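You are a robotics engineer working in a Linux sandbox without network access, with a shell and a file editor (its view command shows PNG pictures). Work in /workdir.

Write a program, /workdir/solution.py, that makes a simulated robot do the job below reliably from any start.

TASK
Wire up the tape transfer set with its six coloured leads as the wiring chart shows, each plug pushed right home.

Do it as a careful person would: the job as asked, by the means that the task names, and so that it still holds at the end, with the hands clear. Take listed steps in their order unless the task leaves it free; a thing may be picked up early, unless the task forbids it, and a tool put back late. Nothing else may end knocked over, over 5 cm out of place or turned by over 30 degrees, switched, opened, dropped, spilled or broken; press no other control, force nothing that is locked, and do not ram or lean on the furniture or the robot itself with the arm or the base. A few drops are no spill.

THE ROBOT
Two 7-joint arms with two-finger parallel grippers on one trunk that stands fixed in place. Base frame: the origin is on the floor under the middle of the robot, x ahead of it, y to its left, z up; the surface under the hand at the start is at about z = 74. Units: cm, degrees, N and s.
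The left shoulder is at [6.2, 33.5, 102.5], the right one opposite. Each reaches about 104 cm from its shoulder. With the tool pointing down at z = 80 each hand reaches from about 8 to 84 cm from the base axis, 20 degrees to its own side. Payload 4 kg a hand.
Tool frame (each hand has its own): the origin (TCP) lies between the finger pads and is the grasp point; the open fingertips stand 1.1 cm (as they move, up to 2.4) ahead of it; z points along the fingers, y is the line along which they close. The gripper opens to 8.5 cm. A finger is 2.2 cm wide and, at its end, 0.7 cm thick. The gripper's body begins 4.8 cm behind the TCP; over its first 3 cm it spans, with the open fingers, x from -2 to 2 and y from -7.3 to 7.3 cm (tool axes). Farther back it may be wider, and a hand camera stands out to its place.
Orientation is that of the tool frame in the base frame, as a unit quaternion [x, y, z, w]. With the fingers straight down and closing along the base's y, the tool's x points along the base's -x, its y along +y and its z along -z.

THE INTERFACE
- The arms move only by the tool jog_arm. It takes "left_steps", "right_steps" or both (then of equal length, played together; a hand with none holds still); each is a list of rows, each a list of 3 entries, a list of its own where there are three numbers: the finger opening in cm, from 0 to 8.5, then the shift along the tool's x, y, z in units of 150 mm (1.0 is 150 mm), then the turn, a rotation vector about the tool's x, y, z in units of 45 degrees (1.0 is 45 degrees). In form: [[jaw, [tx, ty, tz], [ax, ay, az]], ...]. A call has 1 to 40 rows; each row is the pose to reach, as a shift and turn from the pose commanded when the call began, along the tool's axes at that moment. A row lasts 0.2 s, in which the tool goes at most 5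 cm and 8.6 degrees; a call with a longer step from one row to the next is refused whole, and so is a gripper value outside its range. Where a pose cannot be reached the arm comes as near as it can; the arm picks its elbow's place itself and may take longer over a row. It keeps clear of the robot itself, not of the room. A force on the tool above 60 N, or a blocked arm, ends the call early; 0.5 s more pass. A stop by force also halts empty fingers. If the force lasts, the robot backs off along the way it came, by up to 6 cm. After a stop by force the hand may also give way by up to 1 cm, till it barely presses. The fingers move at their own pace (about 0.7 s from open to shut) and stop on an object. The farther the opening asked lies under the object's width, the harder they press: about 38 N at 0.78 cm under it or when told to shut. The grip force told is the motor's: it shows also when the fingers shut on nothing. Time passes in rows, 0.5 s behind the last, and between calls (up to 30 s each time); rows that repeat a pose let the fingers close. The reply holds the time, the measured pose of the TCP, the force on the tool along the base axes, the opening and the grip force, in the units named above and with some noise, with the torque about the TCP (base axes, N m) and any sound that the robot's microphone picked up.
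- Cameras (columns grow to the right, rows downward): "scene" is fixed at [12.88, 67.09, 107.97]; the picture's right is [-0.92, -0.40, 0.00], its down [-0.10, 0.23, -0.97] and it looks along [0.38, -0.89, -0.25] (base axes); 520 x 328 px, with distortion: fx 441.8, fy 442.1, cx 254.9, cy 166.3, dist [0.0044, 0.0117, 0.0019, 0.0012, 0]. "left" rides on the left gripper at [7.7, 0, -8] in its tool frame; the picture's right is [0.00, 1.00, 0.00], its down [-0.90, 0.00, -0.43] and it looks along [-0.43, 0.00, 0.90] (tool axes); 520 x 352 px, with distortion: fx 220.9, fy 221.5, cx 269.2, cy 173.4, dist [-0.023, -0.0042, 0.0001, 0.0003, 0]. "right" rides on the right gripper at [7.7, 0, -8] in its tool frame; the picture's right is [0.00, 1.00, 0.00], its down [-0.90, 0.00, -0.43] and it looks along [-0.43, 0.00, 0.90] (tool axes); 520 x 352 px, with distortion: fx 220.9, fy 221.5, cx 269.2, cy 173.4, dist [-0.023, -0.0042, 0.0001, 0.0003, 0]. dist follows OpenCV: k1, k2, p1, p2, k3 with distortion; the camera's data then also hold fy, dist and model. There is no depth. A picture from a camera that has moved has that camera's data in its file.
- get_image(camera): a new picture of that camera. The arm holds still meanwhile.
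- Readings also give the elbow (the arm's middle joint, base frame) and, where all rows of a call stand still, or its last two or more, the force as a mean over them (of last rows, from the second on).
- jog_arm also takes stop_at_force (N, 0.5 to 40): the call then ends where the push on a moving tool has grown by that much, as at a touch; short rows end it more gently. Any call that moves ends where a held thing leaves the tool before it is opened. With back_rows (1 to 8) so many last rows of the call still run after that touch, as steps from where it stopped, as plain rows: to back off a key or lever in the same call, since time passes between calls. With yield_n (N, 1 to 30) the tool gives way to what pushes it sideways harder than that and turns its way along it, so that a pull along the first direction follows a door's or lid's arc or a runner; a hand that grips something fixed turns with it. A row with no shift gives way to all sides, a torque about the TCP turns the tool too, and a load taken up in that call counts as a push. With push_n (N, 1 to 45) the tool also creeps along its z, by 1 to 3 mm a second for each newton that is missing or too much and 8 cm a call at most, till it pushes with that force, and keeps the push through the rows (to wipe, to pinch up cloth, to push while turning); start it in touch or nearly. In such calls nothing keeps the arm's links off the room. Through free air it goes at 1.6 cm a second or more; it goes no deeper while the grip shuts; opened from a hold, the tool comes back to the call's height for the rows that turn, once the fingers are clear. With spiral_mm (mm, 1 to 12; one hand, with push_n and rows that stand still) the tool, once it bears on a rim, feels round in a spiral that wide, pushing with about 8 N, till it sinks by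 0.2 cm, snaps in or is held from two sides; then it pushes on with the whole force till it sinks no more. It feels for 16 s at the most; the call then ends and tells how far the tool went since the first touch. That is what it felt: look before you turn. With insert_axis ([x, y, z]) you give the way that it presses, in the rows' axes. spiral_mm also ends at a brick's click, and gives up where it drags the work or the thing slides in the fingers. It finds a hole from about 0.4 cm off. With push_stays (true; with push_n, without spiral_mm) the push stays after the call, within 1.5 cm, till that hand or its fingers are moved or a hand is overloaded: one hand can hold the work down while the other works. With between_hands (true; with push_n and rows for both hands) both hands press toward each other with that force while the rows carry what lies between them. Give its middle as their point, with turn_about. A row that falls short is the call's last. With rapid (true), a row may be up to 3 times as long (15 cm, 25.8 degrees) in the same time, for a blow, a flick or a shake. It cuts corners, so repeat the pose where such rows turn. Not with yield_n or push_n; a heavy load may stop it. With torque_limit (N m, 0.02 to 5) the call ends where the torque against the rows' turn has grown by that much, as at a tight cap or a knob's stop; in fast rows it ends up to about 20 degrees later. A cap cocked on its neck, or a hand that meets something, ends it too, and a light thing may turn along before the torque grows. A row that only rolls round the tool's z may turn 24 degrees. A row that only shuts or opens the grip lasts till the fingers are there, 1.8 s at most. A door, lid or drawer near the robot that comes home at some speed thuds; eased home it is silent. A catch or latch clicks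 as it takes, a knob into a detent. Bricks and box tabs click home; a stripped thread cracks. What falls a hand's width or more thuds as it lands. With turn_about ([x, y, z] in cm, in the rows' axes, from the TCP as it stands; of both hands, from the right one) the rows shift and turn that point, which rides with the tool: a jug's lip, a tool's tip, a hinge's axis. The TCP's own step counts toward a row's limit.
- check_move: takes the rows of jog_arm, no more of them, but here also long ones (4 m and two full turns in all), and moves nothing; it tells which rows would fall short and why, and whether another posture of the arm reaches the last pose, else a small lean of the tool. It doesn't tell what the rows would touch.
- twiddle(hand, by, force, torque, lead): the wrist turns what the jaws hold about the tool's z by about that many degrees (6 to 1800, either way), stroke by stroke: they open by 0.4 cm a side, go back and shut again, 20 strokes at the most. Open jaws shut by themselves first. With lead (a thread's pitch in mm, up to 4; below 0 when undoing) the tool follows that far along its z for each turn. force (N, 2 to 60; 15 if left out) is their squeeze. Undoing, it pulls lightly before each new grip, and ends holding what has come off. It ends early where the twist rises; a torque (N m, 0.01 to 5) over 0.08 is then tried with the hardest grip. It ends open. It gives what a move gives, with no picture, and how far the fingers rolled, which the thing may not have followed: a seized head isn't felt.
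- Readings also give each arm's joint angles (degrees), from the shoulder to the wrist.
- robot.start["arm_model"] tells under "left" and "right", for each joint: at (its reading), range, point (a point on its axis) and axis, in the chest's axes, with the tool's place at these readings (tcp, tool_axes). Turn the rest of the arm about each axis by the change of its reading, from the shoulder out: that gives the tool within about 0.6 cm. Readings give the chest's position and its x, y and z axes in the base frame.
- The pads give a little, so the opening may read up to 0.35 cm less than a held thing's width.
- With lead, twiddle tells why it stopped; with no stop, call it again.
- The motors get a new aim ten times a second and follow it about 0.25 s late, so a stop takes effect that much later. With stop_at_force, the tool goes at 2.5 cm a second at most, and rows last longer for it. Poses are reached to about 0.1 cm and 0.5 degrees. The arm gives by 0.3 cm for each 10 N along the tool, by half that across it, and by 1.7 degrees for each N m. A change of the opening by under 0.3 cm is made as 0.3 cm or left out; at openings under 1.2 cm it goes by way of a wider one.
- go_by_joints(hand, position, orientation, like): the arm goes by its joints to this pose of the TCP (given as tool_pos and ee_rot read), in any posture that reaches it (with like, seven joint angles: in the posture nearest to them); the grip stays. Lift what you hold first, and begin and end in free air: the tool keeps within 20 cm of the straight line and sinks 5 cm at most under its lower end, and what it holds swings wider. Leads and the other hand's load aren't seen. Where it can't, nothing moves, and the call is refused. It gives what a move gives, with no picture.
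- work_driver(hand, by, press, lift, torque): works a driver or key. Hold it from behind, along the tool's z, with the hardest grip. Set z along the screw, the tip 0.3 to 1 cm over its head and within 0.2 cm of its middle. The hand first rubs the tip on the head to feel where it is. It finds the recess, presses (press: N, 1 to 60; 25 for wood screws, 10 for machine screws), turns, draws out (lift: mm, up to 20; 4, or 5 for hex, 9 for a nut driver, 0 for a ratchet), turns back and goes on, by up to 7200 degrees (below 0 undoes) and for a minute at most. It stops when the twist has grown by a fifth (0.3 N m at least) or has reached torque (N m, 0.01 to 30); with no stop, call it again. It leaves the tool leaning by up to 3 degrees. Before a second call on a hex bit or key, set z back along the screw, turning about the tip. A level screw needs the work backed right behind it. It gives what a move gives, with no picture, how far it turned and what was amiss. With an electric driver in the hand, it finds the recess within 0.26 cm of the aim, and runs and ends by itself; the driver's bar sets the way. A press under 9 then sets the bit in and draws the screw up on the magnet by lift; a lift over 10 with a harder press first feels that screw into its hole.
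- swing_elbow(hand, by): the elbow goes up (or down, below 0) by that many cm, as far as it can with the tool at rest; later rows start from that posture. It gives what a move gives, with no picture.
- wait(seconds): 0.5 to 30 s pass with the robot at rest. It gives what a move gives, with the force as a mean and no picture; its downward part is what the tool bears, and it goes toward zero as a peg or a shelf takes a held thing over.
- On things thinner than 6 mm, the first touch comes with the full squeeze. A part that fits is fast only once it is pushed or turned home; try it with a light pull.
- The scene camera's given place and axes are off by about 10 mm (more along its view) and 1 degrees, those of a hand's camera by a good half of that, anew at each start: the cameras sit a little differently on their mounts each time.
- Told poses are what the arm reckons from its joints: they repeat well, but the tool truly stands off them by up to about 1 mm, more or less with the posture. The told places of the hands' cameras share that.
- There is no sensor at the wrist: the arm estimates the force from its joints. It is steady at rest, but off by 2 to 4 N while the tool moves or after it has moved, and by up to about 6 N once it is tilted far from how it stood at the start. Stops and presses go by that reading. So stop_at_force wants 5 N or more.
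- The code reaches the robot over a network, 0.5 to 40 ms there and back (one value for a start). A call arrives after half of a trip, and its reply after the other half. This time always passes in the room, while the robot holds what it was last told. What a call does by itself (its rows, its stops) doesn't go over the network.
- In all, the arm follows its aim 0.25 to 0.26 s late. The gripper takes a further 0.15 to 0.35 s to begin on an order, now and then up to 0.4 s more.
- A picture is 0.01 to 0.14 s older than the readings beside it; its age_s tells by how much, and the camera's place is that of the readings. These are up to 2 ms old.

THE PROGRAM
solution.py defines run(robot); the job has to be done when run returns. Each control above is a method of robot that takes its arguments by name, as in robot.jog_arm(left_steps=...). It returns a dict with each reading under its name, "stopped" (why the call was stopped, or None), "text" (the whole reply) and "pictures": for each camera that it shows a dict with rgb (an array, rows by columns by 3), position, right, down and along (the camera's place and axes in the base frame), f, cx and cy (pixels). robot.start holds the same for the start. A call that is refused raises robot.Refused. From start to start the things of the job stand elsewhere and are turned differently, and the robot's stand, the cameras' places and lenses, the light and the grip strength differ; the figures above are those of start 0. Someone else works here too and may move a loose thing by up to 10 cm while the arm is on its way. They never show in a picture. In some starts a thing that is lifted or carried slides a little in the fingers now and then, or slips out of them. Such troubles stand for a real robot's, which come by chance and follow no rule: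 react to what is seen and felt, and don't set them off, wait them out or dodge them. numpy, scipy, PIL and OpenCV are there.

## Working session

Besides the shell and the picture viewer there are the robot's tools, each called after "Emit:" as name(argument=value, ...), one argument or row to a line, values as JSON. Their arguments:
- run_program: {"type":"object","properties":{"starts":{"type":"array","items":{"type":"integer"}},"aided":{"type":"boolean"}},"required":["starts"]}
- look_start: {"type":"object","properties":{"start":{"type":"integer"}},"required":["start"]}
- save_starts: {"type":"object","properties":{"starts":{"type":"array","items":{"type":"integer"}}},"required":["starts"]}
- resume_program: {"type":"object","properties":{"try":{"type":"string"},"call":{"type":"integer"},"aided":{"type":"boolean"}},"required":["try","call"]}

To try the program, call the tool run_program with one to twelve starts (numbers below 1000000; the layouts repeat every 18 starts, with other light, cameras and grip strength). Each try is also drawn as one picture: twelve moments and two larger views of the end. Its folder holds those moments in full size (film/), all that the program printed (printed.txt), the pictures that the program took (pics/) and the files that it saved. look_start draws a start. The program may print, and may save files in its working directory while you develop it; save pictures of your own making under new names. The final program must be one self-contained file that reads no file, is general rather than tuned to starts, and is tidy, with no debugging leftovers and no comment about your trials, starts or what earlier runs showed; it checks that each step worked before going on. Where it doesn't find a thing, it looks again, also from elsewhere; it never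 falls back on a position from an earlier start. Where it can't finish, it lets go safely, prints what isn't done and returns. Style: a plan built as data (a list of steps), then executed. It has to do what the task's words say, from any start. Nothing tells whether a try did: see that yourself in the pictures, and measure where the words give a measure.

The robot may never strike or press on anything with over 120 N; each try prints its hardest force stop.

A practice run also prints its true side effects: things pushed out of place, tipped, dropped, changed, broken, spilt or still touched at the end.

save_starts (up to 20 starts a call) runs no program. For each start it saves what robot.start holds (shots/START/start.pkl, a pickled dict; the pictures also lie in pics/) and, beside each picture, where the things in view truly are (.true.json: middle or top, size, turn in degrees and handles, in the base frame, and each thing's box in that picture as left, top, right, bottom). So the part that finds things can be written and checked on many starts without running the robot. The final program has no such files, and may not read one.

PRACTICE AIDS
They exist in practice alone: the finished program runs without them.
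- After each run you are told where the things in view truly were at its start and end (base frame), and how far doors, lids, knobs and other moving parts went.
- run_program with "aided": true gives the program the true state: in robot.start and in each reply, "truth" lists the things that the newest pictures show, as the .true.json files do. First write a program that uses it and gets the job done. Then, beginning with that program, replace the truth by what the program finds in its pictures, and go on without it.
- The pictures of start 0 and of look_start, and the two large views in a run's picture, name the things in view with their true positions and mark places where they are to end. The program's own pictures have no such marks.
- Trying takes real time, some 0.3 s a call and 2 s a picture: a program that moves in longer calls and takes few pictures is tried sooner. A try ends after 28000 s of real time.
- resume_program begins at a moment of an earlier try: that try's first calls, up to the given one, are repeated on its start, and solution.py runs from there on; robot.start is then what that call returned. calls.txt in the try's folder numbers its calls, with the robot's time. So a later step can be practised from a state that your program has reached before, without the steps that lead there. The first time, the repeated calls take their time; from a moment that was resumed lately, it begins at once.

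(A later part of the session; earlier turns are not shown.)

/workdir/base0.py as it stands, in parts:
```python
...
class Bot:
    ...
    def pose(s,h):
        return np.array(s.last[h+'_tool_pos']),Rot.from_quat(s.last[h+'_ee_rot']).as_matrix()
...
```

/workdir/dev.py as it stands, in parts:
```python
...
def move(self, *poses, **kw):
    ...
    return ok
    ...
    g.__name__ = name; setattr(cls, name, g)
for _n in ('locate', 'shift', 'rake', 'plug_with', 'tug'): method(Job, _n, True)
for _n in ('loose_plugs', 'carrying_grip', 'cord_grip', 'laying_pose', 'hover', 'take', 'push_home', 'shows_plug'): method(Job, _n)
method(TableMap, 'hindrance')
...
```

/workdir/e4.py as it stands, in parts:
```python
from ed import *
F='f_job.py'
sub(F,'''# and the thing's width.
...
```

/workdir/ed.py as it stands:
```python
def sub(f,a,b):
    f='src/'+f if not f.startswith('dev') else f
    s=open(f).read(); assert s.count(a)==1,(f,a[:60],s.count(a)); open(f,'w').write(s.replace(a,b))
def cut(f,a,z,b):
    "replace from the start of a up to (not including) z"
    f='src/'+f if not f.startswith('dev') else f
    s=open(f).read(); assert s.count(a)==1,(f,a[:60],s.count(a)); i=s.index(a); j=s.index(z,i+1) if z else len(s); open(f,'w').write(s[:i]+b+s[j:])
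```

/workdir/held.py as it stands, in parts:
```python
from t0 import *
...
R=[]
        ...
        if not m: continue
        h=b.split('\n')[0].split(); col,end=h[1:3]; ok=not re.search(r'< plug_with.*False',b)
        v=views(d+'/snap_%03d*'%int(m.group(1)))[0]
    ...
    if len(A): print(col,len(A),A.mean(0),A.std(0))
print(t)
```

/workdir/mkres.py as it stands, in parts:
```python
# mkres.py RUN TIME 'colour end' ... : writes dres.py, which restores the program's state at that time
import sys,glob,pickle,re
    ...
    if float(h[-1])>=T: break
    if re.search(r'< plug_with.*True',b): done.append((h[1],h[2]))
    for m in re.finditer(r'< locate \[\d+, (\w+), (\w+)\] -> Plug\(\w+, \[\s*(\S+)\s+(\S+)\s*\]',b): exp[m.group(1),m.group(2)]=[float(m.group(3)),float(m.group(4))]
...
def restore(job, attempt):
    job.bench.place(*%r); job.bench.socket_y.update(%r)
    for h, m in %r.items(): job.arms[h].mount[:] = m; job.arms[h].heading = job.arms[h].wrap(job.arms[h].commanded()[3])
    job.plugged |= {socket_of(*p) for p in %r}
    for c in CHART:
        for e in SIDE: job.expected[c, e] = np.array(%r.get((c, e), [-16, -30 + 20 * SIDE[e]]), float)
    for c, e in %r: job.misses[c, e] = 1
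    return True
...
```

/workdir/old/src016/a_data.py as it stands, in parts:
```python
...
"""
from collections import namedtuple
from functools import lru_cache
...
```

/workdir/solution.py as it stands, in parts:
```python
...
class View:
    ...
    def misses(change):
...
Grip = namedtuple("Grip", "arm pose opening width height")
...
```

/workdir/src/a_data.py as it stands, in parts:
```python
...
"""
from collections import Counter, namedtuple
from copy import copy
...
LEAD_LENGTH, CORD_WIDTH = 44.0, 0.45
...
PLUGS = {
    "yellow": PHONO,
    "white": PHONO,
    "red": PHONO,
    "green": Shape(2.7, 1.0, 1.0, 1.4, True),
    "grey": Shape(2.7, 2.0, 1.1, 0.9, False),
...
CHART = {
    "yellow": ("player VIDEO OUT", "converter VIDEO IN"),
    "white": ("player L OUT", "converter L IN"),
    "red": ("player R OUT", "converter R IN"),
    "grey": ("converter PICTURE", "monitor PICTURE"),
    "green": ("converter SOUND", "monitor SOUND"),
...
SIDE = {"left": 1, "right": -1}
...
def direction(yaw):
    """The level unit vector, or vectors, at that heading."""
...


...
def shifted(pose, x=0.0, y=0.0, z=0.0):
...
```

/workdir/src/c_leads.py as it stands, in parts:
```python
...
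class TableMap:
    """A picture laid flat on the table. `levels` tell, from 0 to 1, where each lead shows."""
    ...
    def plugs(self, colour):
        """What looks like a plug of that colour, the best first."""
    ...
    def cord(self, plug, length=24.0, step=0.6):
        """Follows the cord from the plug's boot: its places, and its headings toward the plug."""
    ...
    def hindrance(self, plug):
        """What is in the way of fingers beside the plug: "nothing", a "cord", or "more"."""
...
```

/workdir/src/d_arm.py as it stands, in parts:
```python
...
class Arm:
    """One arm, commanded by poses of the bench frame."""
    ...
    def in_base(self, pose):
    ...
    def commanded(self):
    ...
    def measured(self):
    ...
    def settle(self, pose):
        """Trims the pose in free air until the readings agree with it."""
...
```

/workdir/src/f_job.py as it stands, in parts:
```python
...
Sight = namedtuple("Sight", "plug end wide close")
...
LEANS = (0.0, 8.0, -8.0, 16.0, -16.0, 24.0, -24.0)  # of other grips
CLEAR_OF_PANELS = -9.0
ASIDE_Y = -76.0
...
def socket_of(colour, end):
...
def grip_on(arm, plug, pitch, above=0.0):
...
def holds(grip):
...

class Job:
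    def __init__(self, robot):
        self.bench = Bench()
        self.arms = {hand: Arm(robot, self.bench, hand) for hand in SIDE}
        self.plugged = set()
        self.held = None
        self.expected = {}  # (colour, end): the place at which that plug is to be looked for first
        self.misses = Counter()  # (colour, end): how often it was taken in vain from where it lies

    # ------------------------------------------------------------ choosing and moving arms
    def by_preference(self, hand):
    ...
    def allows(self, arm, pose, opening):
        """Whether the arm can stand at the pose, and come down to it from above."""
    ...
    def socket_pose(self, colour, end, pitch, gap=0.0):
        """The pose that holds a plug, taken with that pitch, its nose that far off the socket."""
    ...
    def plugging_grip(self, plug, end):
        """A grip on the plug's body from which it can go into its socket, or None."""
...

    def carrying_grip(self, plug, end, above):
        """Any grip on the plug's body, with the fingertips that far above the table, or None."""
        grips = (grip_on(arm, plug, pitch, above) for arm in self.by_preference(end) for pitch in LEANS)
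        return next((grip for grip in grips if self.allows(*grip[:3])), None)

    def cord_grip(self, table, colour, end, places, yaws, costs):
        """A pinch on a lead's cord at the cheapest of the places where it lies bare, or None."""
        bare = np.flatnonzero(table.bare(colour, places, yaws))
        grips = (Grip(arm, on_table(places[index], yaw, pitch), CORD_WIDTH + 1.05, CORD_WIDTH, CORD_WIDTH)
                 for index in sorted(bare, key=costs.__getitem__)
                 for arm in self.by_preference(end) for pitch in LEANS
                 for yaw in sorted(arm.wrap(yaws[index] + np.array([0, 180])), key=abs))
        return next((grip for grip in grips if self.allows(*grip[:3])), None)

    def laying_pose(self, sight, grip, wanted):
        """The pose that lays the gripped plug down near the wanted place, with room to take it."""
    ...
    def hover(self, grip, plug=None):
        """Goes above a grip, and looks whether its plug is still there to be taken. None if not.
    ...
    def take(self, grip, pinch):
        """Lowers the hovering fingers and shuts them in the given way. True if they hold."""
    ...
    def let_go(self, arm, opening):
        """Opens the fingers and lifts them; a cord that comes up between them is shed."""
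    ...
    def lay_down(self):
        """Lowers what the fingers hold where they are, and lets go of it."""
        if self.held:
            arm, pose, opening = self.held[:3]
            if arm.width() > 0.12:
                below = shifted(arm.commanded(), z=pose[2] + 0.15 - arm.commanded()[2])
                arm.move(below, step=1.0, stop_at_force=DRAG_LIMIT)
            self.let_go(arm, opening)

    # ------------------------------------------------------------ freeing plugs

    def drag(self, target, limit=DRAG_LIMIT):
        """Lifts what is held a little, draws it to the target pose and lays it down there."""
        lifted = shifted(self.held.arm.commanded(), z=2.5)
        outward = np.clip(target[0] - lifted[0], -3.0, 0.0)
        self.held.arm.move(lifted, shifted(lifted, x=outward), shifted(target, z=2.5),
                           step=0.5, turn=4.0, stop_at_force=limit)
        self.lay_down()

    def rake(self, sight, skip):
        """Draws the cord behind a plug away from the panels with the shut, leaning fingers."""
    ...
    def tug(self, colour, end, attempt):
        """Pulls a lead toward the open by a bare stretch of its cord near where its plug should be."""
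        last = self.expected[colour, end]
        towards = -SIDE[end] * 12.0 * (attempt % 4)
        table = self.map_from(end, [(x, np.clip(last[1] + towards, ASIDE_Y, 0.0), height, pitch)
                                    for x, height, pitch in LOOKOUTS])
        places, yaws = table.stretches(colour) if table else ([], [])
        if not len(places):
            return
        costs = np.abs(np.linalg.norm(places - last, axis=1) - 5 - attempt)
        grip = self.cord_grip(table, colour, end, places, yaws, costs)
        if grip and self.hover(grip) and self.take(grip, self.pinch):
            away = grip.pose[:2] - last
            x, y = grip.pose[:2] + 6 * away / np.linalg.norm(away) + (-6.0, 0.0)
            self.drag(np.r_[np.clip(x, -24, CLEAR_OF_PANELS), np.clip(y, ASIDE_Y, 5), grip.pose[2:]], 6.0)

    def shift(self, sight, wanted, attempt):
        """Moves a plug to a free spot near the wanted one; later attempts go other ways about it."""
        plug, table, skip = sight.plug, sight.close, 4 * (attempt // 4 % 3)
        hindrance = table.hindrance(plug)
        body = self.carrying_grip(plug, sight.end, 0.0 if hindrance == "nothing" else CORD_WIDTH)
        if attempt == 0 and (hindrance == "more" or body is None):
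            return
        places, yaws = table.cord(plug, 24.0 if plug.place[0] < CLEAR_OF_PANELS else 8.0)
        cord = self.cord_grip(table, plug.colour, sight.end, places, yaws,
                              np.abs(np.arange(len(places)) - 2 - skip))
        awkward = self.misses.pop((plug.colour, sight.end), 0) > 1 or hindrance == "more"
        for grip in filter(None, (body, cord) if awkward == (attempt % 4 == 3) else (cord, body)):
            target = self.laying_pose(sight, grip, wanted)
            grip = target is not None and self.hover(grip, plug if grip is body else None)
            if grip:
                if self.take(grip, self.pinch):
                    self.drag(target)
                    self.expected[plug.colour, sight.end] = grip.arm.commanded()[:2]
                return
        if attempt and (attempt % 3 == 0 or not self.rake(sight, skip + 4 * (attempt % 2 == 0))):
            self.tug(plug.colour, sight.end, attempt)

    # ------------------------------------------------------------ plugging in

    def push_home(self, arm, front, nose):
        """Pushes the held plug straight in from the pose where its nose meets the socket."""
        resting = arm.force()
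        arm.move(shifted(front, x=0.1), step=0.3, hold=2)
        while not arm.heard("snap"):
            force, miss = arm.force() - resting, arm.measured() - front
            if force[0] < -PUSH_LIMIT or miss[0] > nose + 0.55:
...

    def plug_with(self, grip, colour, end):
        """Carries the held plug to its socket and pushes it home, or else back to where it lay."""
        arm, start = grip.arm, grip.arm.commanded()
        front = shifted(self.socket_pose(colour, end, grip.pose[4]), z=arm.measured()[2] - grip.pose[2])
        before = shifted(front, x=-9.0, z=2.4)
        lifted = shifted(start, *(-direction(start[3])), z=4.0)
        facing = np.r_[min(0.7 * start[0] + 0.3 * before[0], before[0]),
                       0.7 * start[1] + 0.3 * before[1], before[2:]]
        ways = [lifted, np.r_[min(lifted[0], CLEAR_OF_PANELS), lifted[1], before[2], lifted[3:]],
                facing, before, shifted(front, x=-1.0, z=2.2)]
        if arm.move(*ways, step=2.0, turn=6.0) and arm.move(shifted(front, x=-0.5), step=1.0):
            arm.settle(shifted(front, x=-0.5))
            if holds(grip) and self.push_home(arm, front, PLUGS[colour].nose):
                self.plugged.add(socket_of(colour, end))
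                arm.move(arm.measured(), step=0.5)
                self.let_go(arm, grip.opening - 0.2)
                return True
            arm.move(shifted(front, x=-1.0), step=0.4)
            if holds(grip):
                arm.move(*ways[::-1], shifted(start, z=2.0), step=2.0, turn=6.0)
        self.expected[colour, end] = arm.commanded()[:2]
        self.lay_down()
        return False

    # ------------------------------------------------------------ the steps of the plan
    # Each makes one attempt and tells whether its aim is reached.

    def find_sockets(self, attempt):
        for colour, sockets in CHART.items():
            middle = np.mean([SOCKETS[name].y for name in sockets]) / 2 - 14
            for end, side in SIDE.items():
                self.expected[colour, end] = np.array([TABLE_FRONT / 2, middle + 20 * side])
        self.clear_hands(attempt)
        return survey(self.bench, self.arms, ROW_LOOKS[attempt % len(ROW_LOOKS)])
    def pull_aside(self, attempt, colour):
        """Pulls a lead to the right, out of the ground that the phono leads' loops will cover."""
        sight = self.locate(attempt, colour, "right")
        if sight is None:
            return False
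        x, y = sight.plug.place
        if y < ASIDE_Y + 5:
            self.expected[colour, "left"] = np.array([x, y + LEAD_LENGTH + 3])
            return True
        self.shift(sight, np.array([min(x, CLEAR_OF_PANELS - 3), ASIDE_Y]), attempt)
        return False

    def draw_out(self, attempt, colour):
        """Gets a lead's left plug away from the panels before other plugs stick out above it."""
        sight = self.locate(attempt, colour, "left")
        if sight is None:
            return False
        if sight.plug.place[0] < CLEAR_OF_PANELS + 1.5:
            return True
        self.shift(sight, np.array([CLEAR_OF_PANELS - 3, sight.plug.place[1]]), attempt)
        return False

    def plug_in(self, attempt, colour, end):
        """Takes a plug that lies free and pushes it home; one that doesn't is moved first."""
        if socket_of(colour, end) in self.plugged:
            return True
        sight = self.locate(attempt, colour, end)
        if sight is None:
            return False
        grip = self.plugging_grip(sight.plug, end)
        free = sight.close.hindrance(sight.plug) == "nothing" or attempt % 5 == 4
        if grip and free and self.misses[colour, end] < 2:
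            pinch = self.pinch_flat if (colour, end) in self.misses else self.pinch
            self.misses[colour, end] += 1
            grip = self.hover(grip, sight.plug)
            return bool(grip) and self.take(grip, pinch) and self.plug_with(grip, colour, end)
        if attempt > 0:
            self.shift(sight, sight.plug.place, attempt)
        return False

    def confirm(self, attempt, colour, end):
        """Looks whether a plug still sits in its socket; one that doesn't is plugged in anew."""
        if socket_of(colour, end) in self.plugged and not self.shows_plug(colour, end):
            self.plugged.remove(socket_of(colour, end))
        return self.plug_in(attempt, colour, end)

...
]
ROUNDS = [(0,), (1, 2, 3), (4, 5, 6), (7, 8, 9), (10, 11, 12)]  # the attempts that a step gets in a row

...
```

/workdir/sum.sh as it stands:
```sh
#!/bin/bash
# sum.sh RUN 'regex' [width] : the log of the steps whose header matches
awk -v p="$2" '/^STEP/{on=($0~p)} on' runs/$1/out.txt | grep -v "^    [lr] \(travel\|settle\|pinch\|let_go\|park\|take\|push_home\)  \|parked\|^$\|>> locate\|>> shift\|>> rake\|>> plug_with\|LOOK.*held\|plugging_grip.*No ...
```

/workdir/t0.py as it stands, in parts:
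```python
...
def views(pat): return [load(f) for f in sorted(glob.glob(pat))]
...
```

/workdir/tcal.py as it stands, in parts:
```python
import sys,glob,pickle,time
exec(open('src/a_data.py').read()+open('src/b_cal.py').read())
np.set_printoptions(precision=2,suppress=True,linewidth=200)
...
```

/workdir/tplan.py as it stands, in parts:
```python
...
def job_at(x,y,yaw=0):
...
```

```bash
cd /workdir && python tshow.py 017_start34 'plug_in blue left n=[2-8] |plug_in grey left n=[1-4] ' 017_start201 'plug_in grey right n=[1-4] ' 017_start200 'pull_aside green n=[0-2] |plug_in red left n=[123]' 017_start23 'pull_aside green n=0' 017_start201 'pull_aside green n=0' && for a in "34:plug_in blue left n=[2-6] " "34:plug_in grey left n=[1-3] " "201:plug_in grey right n=[1-3] " "200:pull_aside green n=[01] |plug_in red left n=[12] "; do awk -v p="${a#*:}" '/^STEP/{on=($0~p)} on' runs/017_start${a%%:*}/out.txt | grep "STEP\|cord_grip\|  hover \[\| take \[\| shut" | sed 's/  */ /g; s/\[ /[/g; s/ \[.*\] -> Grip.*/ ok/; s/ \[.*\] -> / /; s/ [lr] shut.*F/ shut F/; s/ q t.*//' | tr '\n' ';' | sed 's/STEP/\n/g'; done | cut -c1-220
```

```text
 plug_in blue left n=2 t 625.8; cord_grip None; hover ok; shut F [-1.7 -0.4 2.1] w 2.24; shut F [-1.3 0. 3.1] w 1.88; shut F [0. 0.6 3.3] w 0.0; take False;
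 plug_in blue left n=3 t 653.3; cord_grip None; hover ok; shut F [1.4 0.4 3.9] w 2.2; shut F [0.8 -0.2 2.6] w 1.84; shut F [0.1 -0.3 -2.5] w 0.0; take False;
 plug_in blue left n=4 t 758.7; hover ok; take False;
 plug_in blue left n=5 t 777.5; cord_grip None; hover ok; shut F [-1.7 -0.8 2.5] w 2.24; shut F [-0.3 1.1 3.2] w 1.84; shut F [-0.7 -1.6 1.9] w 0.0; take False;
 plug_in blue left n=6 t 804.9; cord_grip None; hover ok; shut F [2.1 0.3 0.4] w 2.2; shut F [2.4 -0. 1. ] w 1.8; shut F [2.1 -1.1 -0.6] w 0.0; take False;
 plug_in grey left n=1 t 678.3; cord_grip None; hover ok; shut F [0.4 -1.3 -0.9] w 2.6; shut F [0.2 -0.9 0.4] w 2.2; shut F [-1.9 -0.9 5.1] w 0.0; take False;
 plug_in grey left n=2 t 705.0; cord_grip None; hover ok; shut F [-0.2 -0.2 0.1] w 2.6; shut F [0.1 -0.6 1.4] w 2.2; shut F [2.3 -0.9 2.6] w 0.0; take False;
 plug_in grey left n=3 t 733.2; cord_grip None; hover ok; shut F [0.6 1.1 0.1] w 2.6; shut F [1.3 0.7 1.3] w 2.2; shut F [1.7 -0.4 5.4] w 0.0; take False;
 plug_in grey right n=1 t 981.0; cord_grip None; hover ok; shut F [-1.1 -1. 1.2] w 2.59; shut F [-1.7 -0.8 2.4] w 2.2; shut F [-1.5 -1.4 3.5] w 0.0; take False;
 plug_in grey right n=2 t 1006.9; cord_grip None; hover ok; shut F [-0.5 0. 2.5] w 2.59; shut F [-0.8 -0.6 2.9] w 2.2; shut F [-1.9 -0.4 4.8] w 0.0; take False;
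 plug_in grey right n=3 t 1034.1; cord_grip None; hover ok; shut F [-1.1 -0.7 1.7] w 2.59; shut F [-0.8 -0.7 2. ] w 2.2; shut F [-0.6 -1.2 4.3] w 0.0; take False;
 pull_aside green n=0 t 112.9; cord_grip ok; hover ok; shut F [0.1 -0.4 -0.6] w 1.61; shut F [0.1 -0.4 -0.6] w 1.2; shut F [1. -0. 6.5] w 0.0; take False;
 pull_aside green n=1 t 216.1; cord_grip ok; hover ok; shut F [1.2 0.1 0.8] w 1.61; shut F [1.2 0.1 0.8] w 1.2; shut F [2. -0.4 9.8] w 0.0; take False;
 plug_in red left n=1 t 420.3; cord_grip ok; hover ok; shut F [-1.4 -0.5 1.5] w 1.79; shut F [-1.2 -0.6 4. ] w 1.52; take False;
 plug_in red left n=2 t 440.9; cord_grip ok; hover ok; shut F [0.4 -1.2 2.2] w 2.12; take False;
```

View /workdir/v/m.png

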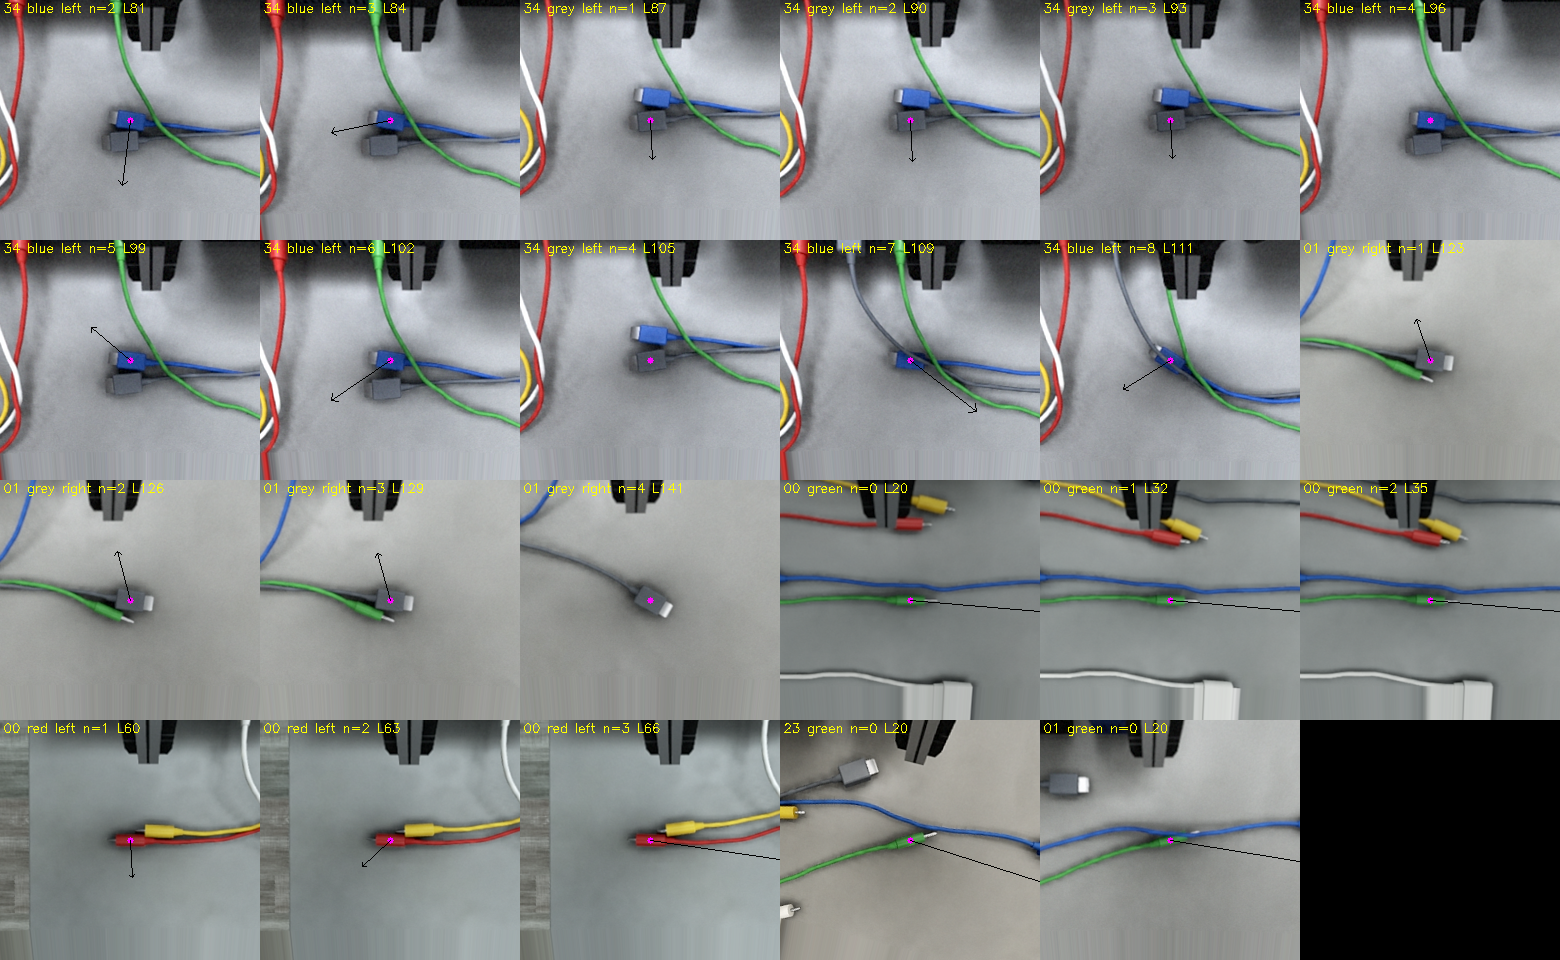

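```bash
cd /workdir && cat > e5.py <<'E'
from ed import *
F='f_job.py'
sub(F,'''        self.misses = Counter()  # (colour, end): how often it was taken in vain from where it lies
''','''        self.tried = {}  # (colour, end): where that plug lay when last handled, and the ways tried there
''')
sub('a_data.py','from collections import Counter, namedtuple','from collections import namedtuple')
cut(F,'    def carrying_grip(self','    def cord_grip(self','''    def carrying_grip(self, sight):
        """Any grip on the plug's body, or None. If a cord lies beside it, the fingertips pass over that."""
        plug, above = sight.plug, 0.0
        if sight.close.hindrance(plug) != "nothing":
            above = min(CORD_WIDTH, 0.3 * PLUGS[plug.colour].width)
        grips = (grip_on(arm, plug, pitch, above) for arm in self.by_preference(sight.end) for pitch in LEANS)
        return next((grip for grip in grips if self.allows(*grip[:3])), None)

    def drawing_grip(self, sight, skip):
        """A pinch on the cord a little behind the plug, or so many places farther back, or None."""
        plug, table = sight.plug, sight.close
        places, yaws = table.cord(plug, 24.0 if plug.place[0] < CLEAR_OF_PANELS else 8.0)
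        costs = np.abs(np.arange(len(places)) - 2 - skip)
        return self.cord_grip(table, plug.colour, sight.end, places, yaws, costs)

''')
cut(F,'''        if not len(places):
            return
''','    # ------------------------------------------------------------ plugging in','''        if not len(places):
            return False
        costs = np.abs(np.linalg.norm(places - last, axis=1) - 5 - attempt)
        grip = self.cord_grip(table, colour, end, places, yaws, costs)
        if grip and self.hover(grip) and self.take(grip, self.pinch):
            away = grip.pose[:2] - last
            x, y = grip.pose[:2] + 6 * away / np.linalg.norm(away) + (-6.0, 0.0)
            self.drag(np.r_[np.clip(x, -24, CLEAR_OF_PANELS), np.clip(y, ASIDE_Y, 5), grip.pose[2:]], 6.0)
        return bool(grip)

    def shift(self, sight, grip, wanted):
        """Moves a plug, by a grip on its body or its cord, to a free spot near the wanted one."""
        target = grip and self.laying_pose(sight, grip, wanted)
        if target is None:
            return False
        grip = self.hover(grip, sight.plug if grip.width > CORD_WIDTH else None)
        if grip and self.take(grip, self.pinch):
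            self.drag(target)
            self.expected[sight.plug.colour, sight.end] = grip.arm.commanded()[:2]
        return True

''')
sub(F,'''    # ------------------------------------------------------------ freeing plugs
''','''    # ------------------------------------------------------------ freeing plugs
    # rake, tug and shift tell whether they found a way to go about it.
''')
sub(F,'''    # ------------------------------------------------------------ the steps of the plan
''','''    def insert(self, sight, pinch):
        """Takes a plug and plugs it in. Tells whether it found a way to go about it."""
        planned = self.plugging_grip(sight.plug, sight.end)
        grip = planned and self.hover(planned, sight.plug)
        if grip and self.take(grip, pinch):
            self.plug_with(grip, sight.plug.colour, sight.end)
        return bool(planned)

    # ------------------------------------------------------------ choosing what to do with a plug

    def handle(self, sight, ways, wanted, attempt):
        """Goes the first of the ways that is open; those already tried where the plug lies come last."""
        plug, end, skip = sight.plug, sight.end, 4 * (attempt // 4 % 3)
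        actions = {"insert": lambda: self.insert(sight, self.pinch),
                   "flatten and insert": lambda: self.insert(sight, self.pinch_flat),
                   "carry": lambda: self.shift(sight, self.carrying_grip(sight), wanted),
                   "draw": lambda: self.shift(sight, self.drawing_grip(sight, skip), wanted),
                   "rake": lambda: self.rake(sight, skip + 4 * (attempt % 2 == 0)),
                   "tug": lambda: self.tug(plug.colour, end, attempt)}
        place, tried = self.tried.get((plug.colour, end), (np.inf, []))
        if np.linalg.norm(plug.place - place) > 2.4:
            place, tried = self.tried[plug.colour, end] = plug.place, []
        for way in sorted(ways, key=tried.count):
            if actions[way]():
                tried.append(way)
                return

    # ------------------------------------------------------------ the steps of the plan
''')
sub(F,'''class Job:
''','''def ways_to_move(sight, attempt):
    """The ways to move a plug, the likeliest first. A first attempt leaves awkward ones for later."""
    if sight.close.hindrance(sight.plug) != "more":
        return ("carry", "draw", "rake", "tug") if attempt else ("carry",)
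    if sight.plug.place[0] > CLEAR_OF_PANELS:
        return ("draw", "rake", "tug", "carry") if attempt else ()
    return ("draw", "tug", "rake", "carry") if attempt else ()


class Job:
''')
sub(F,'''self.shift(sight, np.array([min(x, CLEAR_OF_PANELS - 3), ASIDE_Y]), attempt)''','''self.handle(sight, ways_to_move(sight, attempt), (min(x, CLEAR_OF_PANELS - 3), ASIDE_Y), attempt)''')
sub(F,'''self.shift(sight, np.array([CLEAR_OF_PANELS - 3, sight.plug.place[1]]), attempt)''','''self.handle(sight, ways_to_move(sight, attempt), (CLEAR_OF_PANELS - 3, sight.plug.place[1]), attempt)''')
cut(F,'''        grip = self.plugging_grip(sight.plug, end)
''','    def confirm(self','''        ways = ways_to_move(sight, attempt) if attempt else ()
        if sight.close.hindrance(sight.plug) == "nothing" or attempt % 5 == 4:
            ways = ("insert", "flatten and insert", *ways)
        self.handle(sight, ways, sight.plug.place, attempt)
        return socket_of(colour, end) in self.plugged

''')
sub(F,'''ROUNDS = [(0,), (1, 2, 3), (4, 5, 6), (7, 8, 9), (10, 11, 12)]  # the attempts that a step gets in a row''',
'''# The attempts that a step gets in a row, before the other open steps of its stage have their turn.
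ROUNDS = [(0,), (1, 2, 3), (4, 5, 6), (7, 8, 9), (10, 11, 12), (13, 14, 15)]''')
# plug_with no longer needs to report
cut(F,'    def plug_with(self','    def insert(self','''    def plug_with(self, grip, colour, end):
        """Carries the held plug to its socket and pushes it home, or else back to where it lay."""
        arm, start = grip.arm, grip.arm.commanded()
        front = shifted(self.socket_pose(colour, end, grip.pose[4]), z=arm.measured()[2] - grip.pose[2])
        before = shifted(front, x=-9.0, z=2.4)
        lifted = shifted(start, *(-direction(start[3])), z=4.0)
        facing = np.r_[min(0.7 * start[0] + 0.3 * before[0], before[0]),
                       0.7 * start[1] + 0.3 * before[1], before[2:]]
        ways = [lifted, np.r_[min(lifted[0], CLEAR_OF_PANELS), lifted[1], before[2], lifted[3:]],
                facing, before, shifted(front, x=-1.0, z=2.2)]
        if arm.move(*ways, step=2.0, turn=6.0) and arm.move(shifted(front, x=-0.5), step=1.0):
            arm.settle(shifted(front, x=-0.5))
            if holds(grip) and self.push_home(arm, front, PLUGS[colour].nose):
                self.plugged.add(socket_of(colour, end))
                arm.move(arm.measured(), step=0.5)
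                self.let_go(arm, grip.opening - 0.2)
                return
            arm.move(shifted(front, x=-1.0), step=0.4)
            if holds(grip):
                arm.move(*ways[::-1], shifted(start, z=2.0), step=2.0, turn=6.0)
        self.expected[colour, end] = arm.commanded()[:2]
        self.lay_down()

''')
E
python e5.py; cat shifts.py; grep -n "wanted" src/f_job.py
```

```text
import re,sys,glob
for d in sorted(glob.glob('runs/%s*'%sys.argv[1])):
    if d[-2:] in sys.argv[2:]: continue
    seq={}
    for b in open(d+'/out.txt').read().split('\nSTEP ')[1:]:
        h=b.split('\n')[0].split(); key=' '.join(h[:-3]); n=h[-3][2:]
        if h[0] not in('plug_in','pull_aside','draw_out','confirm'): continue
        loc=re.search(r'< locate .*-> (.*)',b); loc=loc and loc.group(1)
        if not loc: continue
        m=re.search(r'\[\s*(\S+)\s+(\S+)\s*\], (\S+), (\S+)\)',loc); s='%s:'%n+('(%.0f,%.0f,%.0f)'%tuple(float(x) for x in m.groups()[:3]) if m else 'None')
        hi=re.search(r'hindrance.*-> (\w+)',b); s+=hi.group(1)[0] if hi else ''
        t=re.search(r'take \[Grip.*, (\S+)\)\] -> (\w+)',b)
        if '>> tug' in b: s+='Tug'+('' if not t else t.group(2)[0])
        elif '>> rake' in b: s+='Rake'
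        elif not t and re.search(r'hover.*-> None',b): s+='Aim-'
        elif t: s+=('P' if '>> shift' not in b else 'C' if t.group(1)=='0.45' else 'B')+('+' if t.group(2)=='True' else '-')
        if re.search(r'< plug_with.*False',b): s+='PUSH-'
        seq.setdefault(key,[]).append(s)
    for k,v in seq.items():
        real=[x for x in v if x[-1] not in 'ncm)']
        if len(real)>(2 if k[:4]=='plug' else 1) or any('-' in re.sub(r'\(.*?\)','',x) or 'None' in x or 'Rake' in x or 'Tug' in x for x in v): print(d.split('start')[1],k.replace('plug_in ',''),*v)
201:    def laying_pose(self, sight, grip, wanted):
202:        """The pose that lays the gripped plug down near the wanted place, with room to take it."""
206:            wanted = plug.place + 9 * leash / np.linalg.norm(leash)
207:        tries = grid(np.arange(-28.0, -5.0), wanted[1] + np.arange(-12.0, 13.0),
216:        costs = (np.linalg.norm(places - wanted, axis=1) + 8 * np.maximum(0, lack) ** 2 + 6 * crossing
362:    def shift(self, sight, grip, wanted):
363:        """Moves a plug, by a grip on its body or its cord, to a free spot near the wanted one."""
364:        target = grip and self.laying_pose(sight, grip, wanted)
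421:    def handle(self, sight, ways, wanted, attempt):
426:                   "carry": lambda: self.shift(sight, self.carrying_grip(sight), wanted),
427:                   "draw": lambda: self.shift(sight, self.drawing_grip(sight, skip), wanted),
```

```bash
cd /workdir && python - <<'E'
import re
s=open('dev.py').read()
s=s.replace("('locate', 'shift', 'rake', 'plug_with', 'tug')","('locate', 'shift', 'rake', 'plug_with', 'tug', 'insert')").replace("'loose_plugs', 'carrying_grip',","'loose_plugs', 'carrying_grip',")
open('dev.py','w').write(s)
s=open('shifts.py').read()
s=s.replace("""t=re.search(r'take \\[Grip.*, (\\S+)\\)\\] -> (\\w+)',b)""","""t=re.search(r'take \\[Grip.*, (\\S+)\\), \\.\\] -> (\\w+)',b)""")
s=s.replace("if '>> tug' in b:","if re.search('< tug.*True',b):").replace("elif '>> rake' in b:","elif re.search('< rake.*True',b):")
s=s.replace("('P' if '>> shift' not in b else","(('F' if 'pinch_flat' in b else 'P') if re.search('< insert.*True',b) else")
s=s.replace("if re.search(r'< plug_with.*False',b): s+='PUSH-'","if '< plug_with' in b and not re.search(r'push_home.*True',b): s+='PUSH-' if 'push_home' in b else 'LOST-'")
open('shifts.py','w').write(s)
s=open('held.py').read().replace("ok=not re.search(r'< plug_with.*False',b)","ok=bool(re.search(r'push_home.*True',b))").replace("print(t)\n","");open('held.py','w').write(s)
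s=open('mkres.py').read().replace("< plug_with.*True","push_home.*True").replace("job.misses[c, e] = 1","pass");open('mkres.py','w').write(s)
E
sed -i 's/>> plug_with\\|/>> plug_with\\|>> insert\\|/' sum.sh; ./build.sh dev.py; python -m pyflakes solution.py 2>/dev/null | head; cat tplan.py | head -30
```

```text
1414 solution.py
from t0 import *
class Stub:
    Refused=Exception
    start=pickle.load(open('shots/0/start.pkl','rb'))
def job_at(x,y,yaw=0):
    j=Job(Stub()); j.bench.place(x,y,yaw); return j
if __name__=='__main__':
    j=job_at(51.4,8.1); a=j.arms['right']
    f=j.socket_pose('grey','right',24.); b=shifted(f,x=-9,z=2.4)
    t=time.time(); P=a.path([np.array([-16,-60,80,-90,24,0.]),np.array([-16,-54,82,0,24,0.]),b,f],2,6); print(time.time()-t)
    for p in P[::3]: print(p, np.linalg.norm(a.in_base(p)[0]-31*a.in_base(p)[1][:,2]-a.shoulder).round(1))
    print(max(np.degrees(Rotation.from_matrix(tool_axes(*p[3:]).T@tool_axes(*q[3:])).magnitude()) for p,q in zip(P,P[1:])))
```

```bash
cd /workdir && cat > smoke.py <<'E'
from tplan import *
v=views('runs/017_start34/snap_087*')[0]; w=views('runs/017_start34/snap_086*')[0]
j=job_at(*v.bench.origin[:2],v.bench.yaw); j.bench.socket_y=v.bench.socket_y
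def mv(self,*poses,opening=None,**k):
    if poses: self.aim=self.in_base(poses[-1]); self.heading=poses[-1][3]
    self.reply=dict(self.reply); self.reply[self.hand+'_tool_pos']=self.aim[0]; self.reply[self.hand+'_ee_rot']=Rotation.from_matrix(self.aim[1]).as_quat(); self.reply['text']='heard: snap'
    if opening is not None: self.reply[self.hand+'_width']=max(opening,W[0])
    return True
Arm.move=mv; Arm.park=lambda s:None; Arm.look=lambda s:v
for c in CHART:
    for e in SIDE: j.expected[c,e]=np.array([-14.,-28 if e=='left' else -70])
close,wide=TableMap(v,j.bench),TableMap(w,j.bench); s=Sight(close.plugs('grey')[0],'left',wide,close); print(s.plug,ways_to_move(s,1))
for way,wd in (('insert',2),('flatten and insert',2),('carry',2),('draw',.4),('rake',0),('tug',.4)):
    W=[wd]; j.plugged.clear(); t=time.time(); j.handle(s,(way,),(-12,-28),1); print(way,j.tried['grey','left'][1],j.plugged,round(time.time()-t,1))
for a in range(3): print(j.plug_in(a,'blue','left'),j.tried.get(('blue','left')),j.draw_out(a,'grey'))
E
python smoke.py 2>&1 | tail -14 | cut -c1-200
```

```text
Plug(colour='grey', place=array([-14.  , -27.69]), yaw=np.float64(93.76588219002701), score=np.float32(0.86901706)) ('draw', 'tug', 'rake', 'carry')
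insert ['insert'] {'converter PICTURE'} 0.4
flatten and insert ['insert', 'flatten and insert'] {'converter PICTURE'} 0.4
carry ['insert', 'flatten and insert', 'carry'] set() 0.5
draw ['insert', 'flatten and insert', 'carry'] set() 0.1
rake ['insert', 'flatten and insert', 'carry', 'rake'] set() 0.1
tug ['insert', 'flatten and insert', 'carry', 'rake'] set() 0.3
False (array([-11.7 , -28.19]), []) True
False (array([-11.7 , -28.19]), ['tug']) True
False (array([-11.7 , -28.19]), ['tug', 'rake']) True
```

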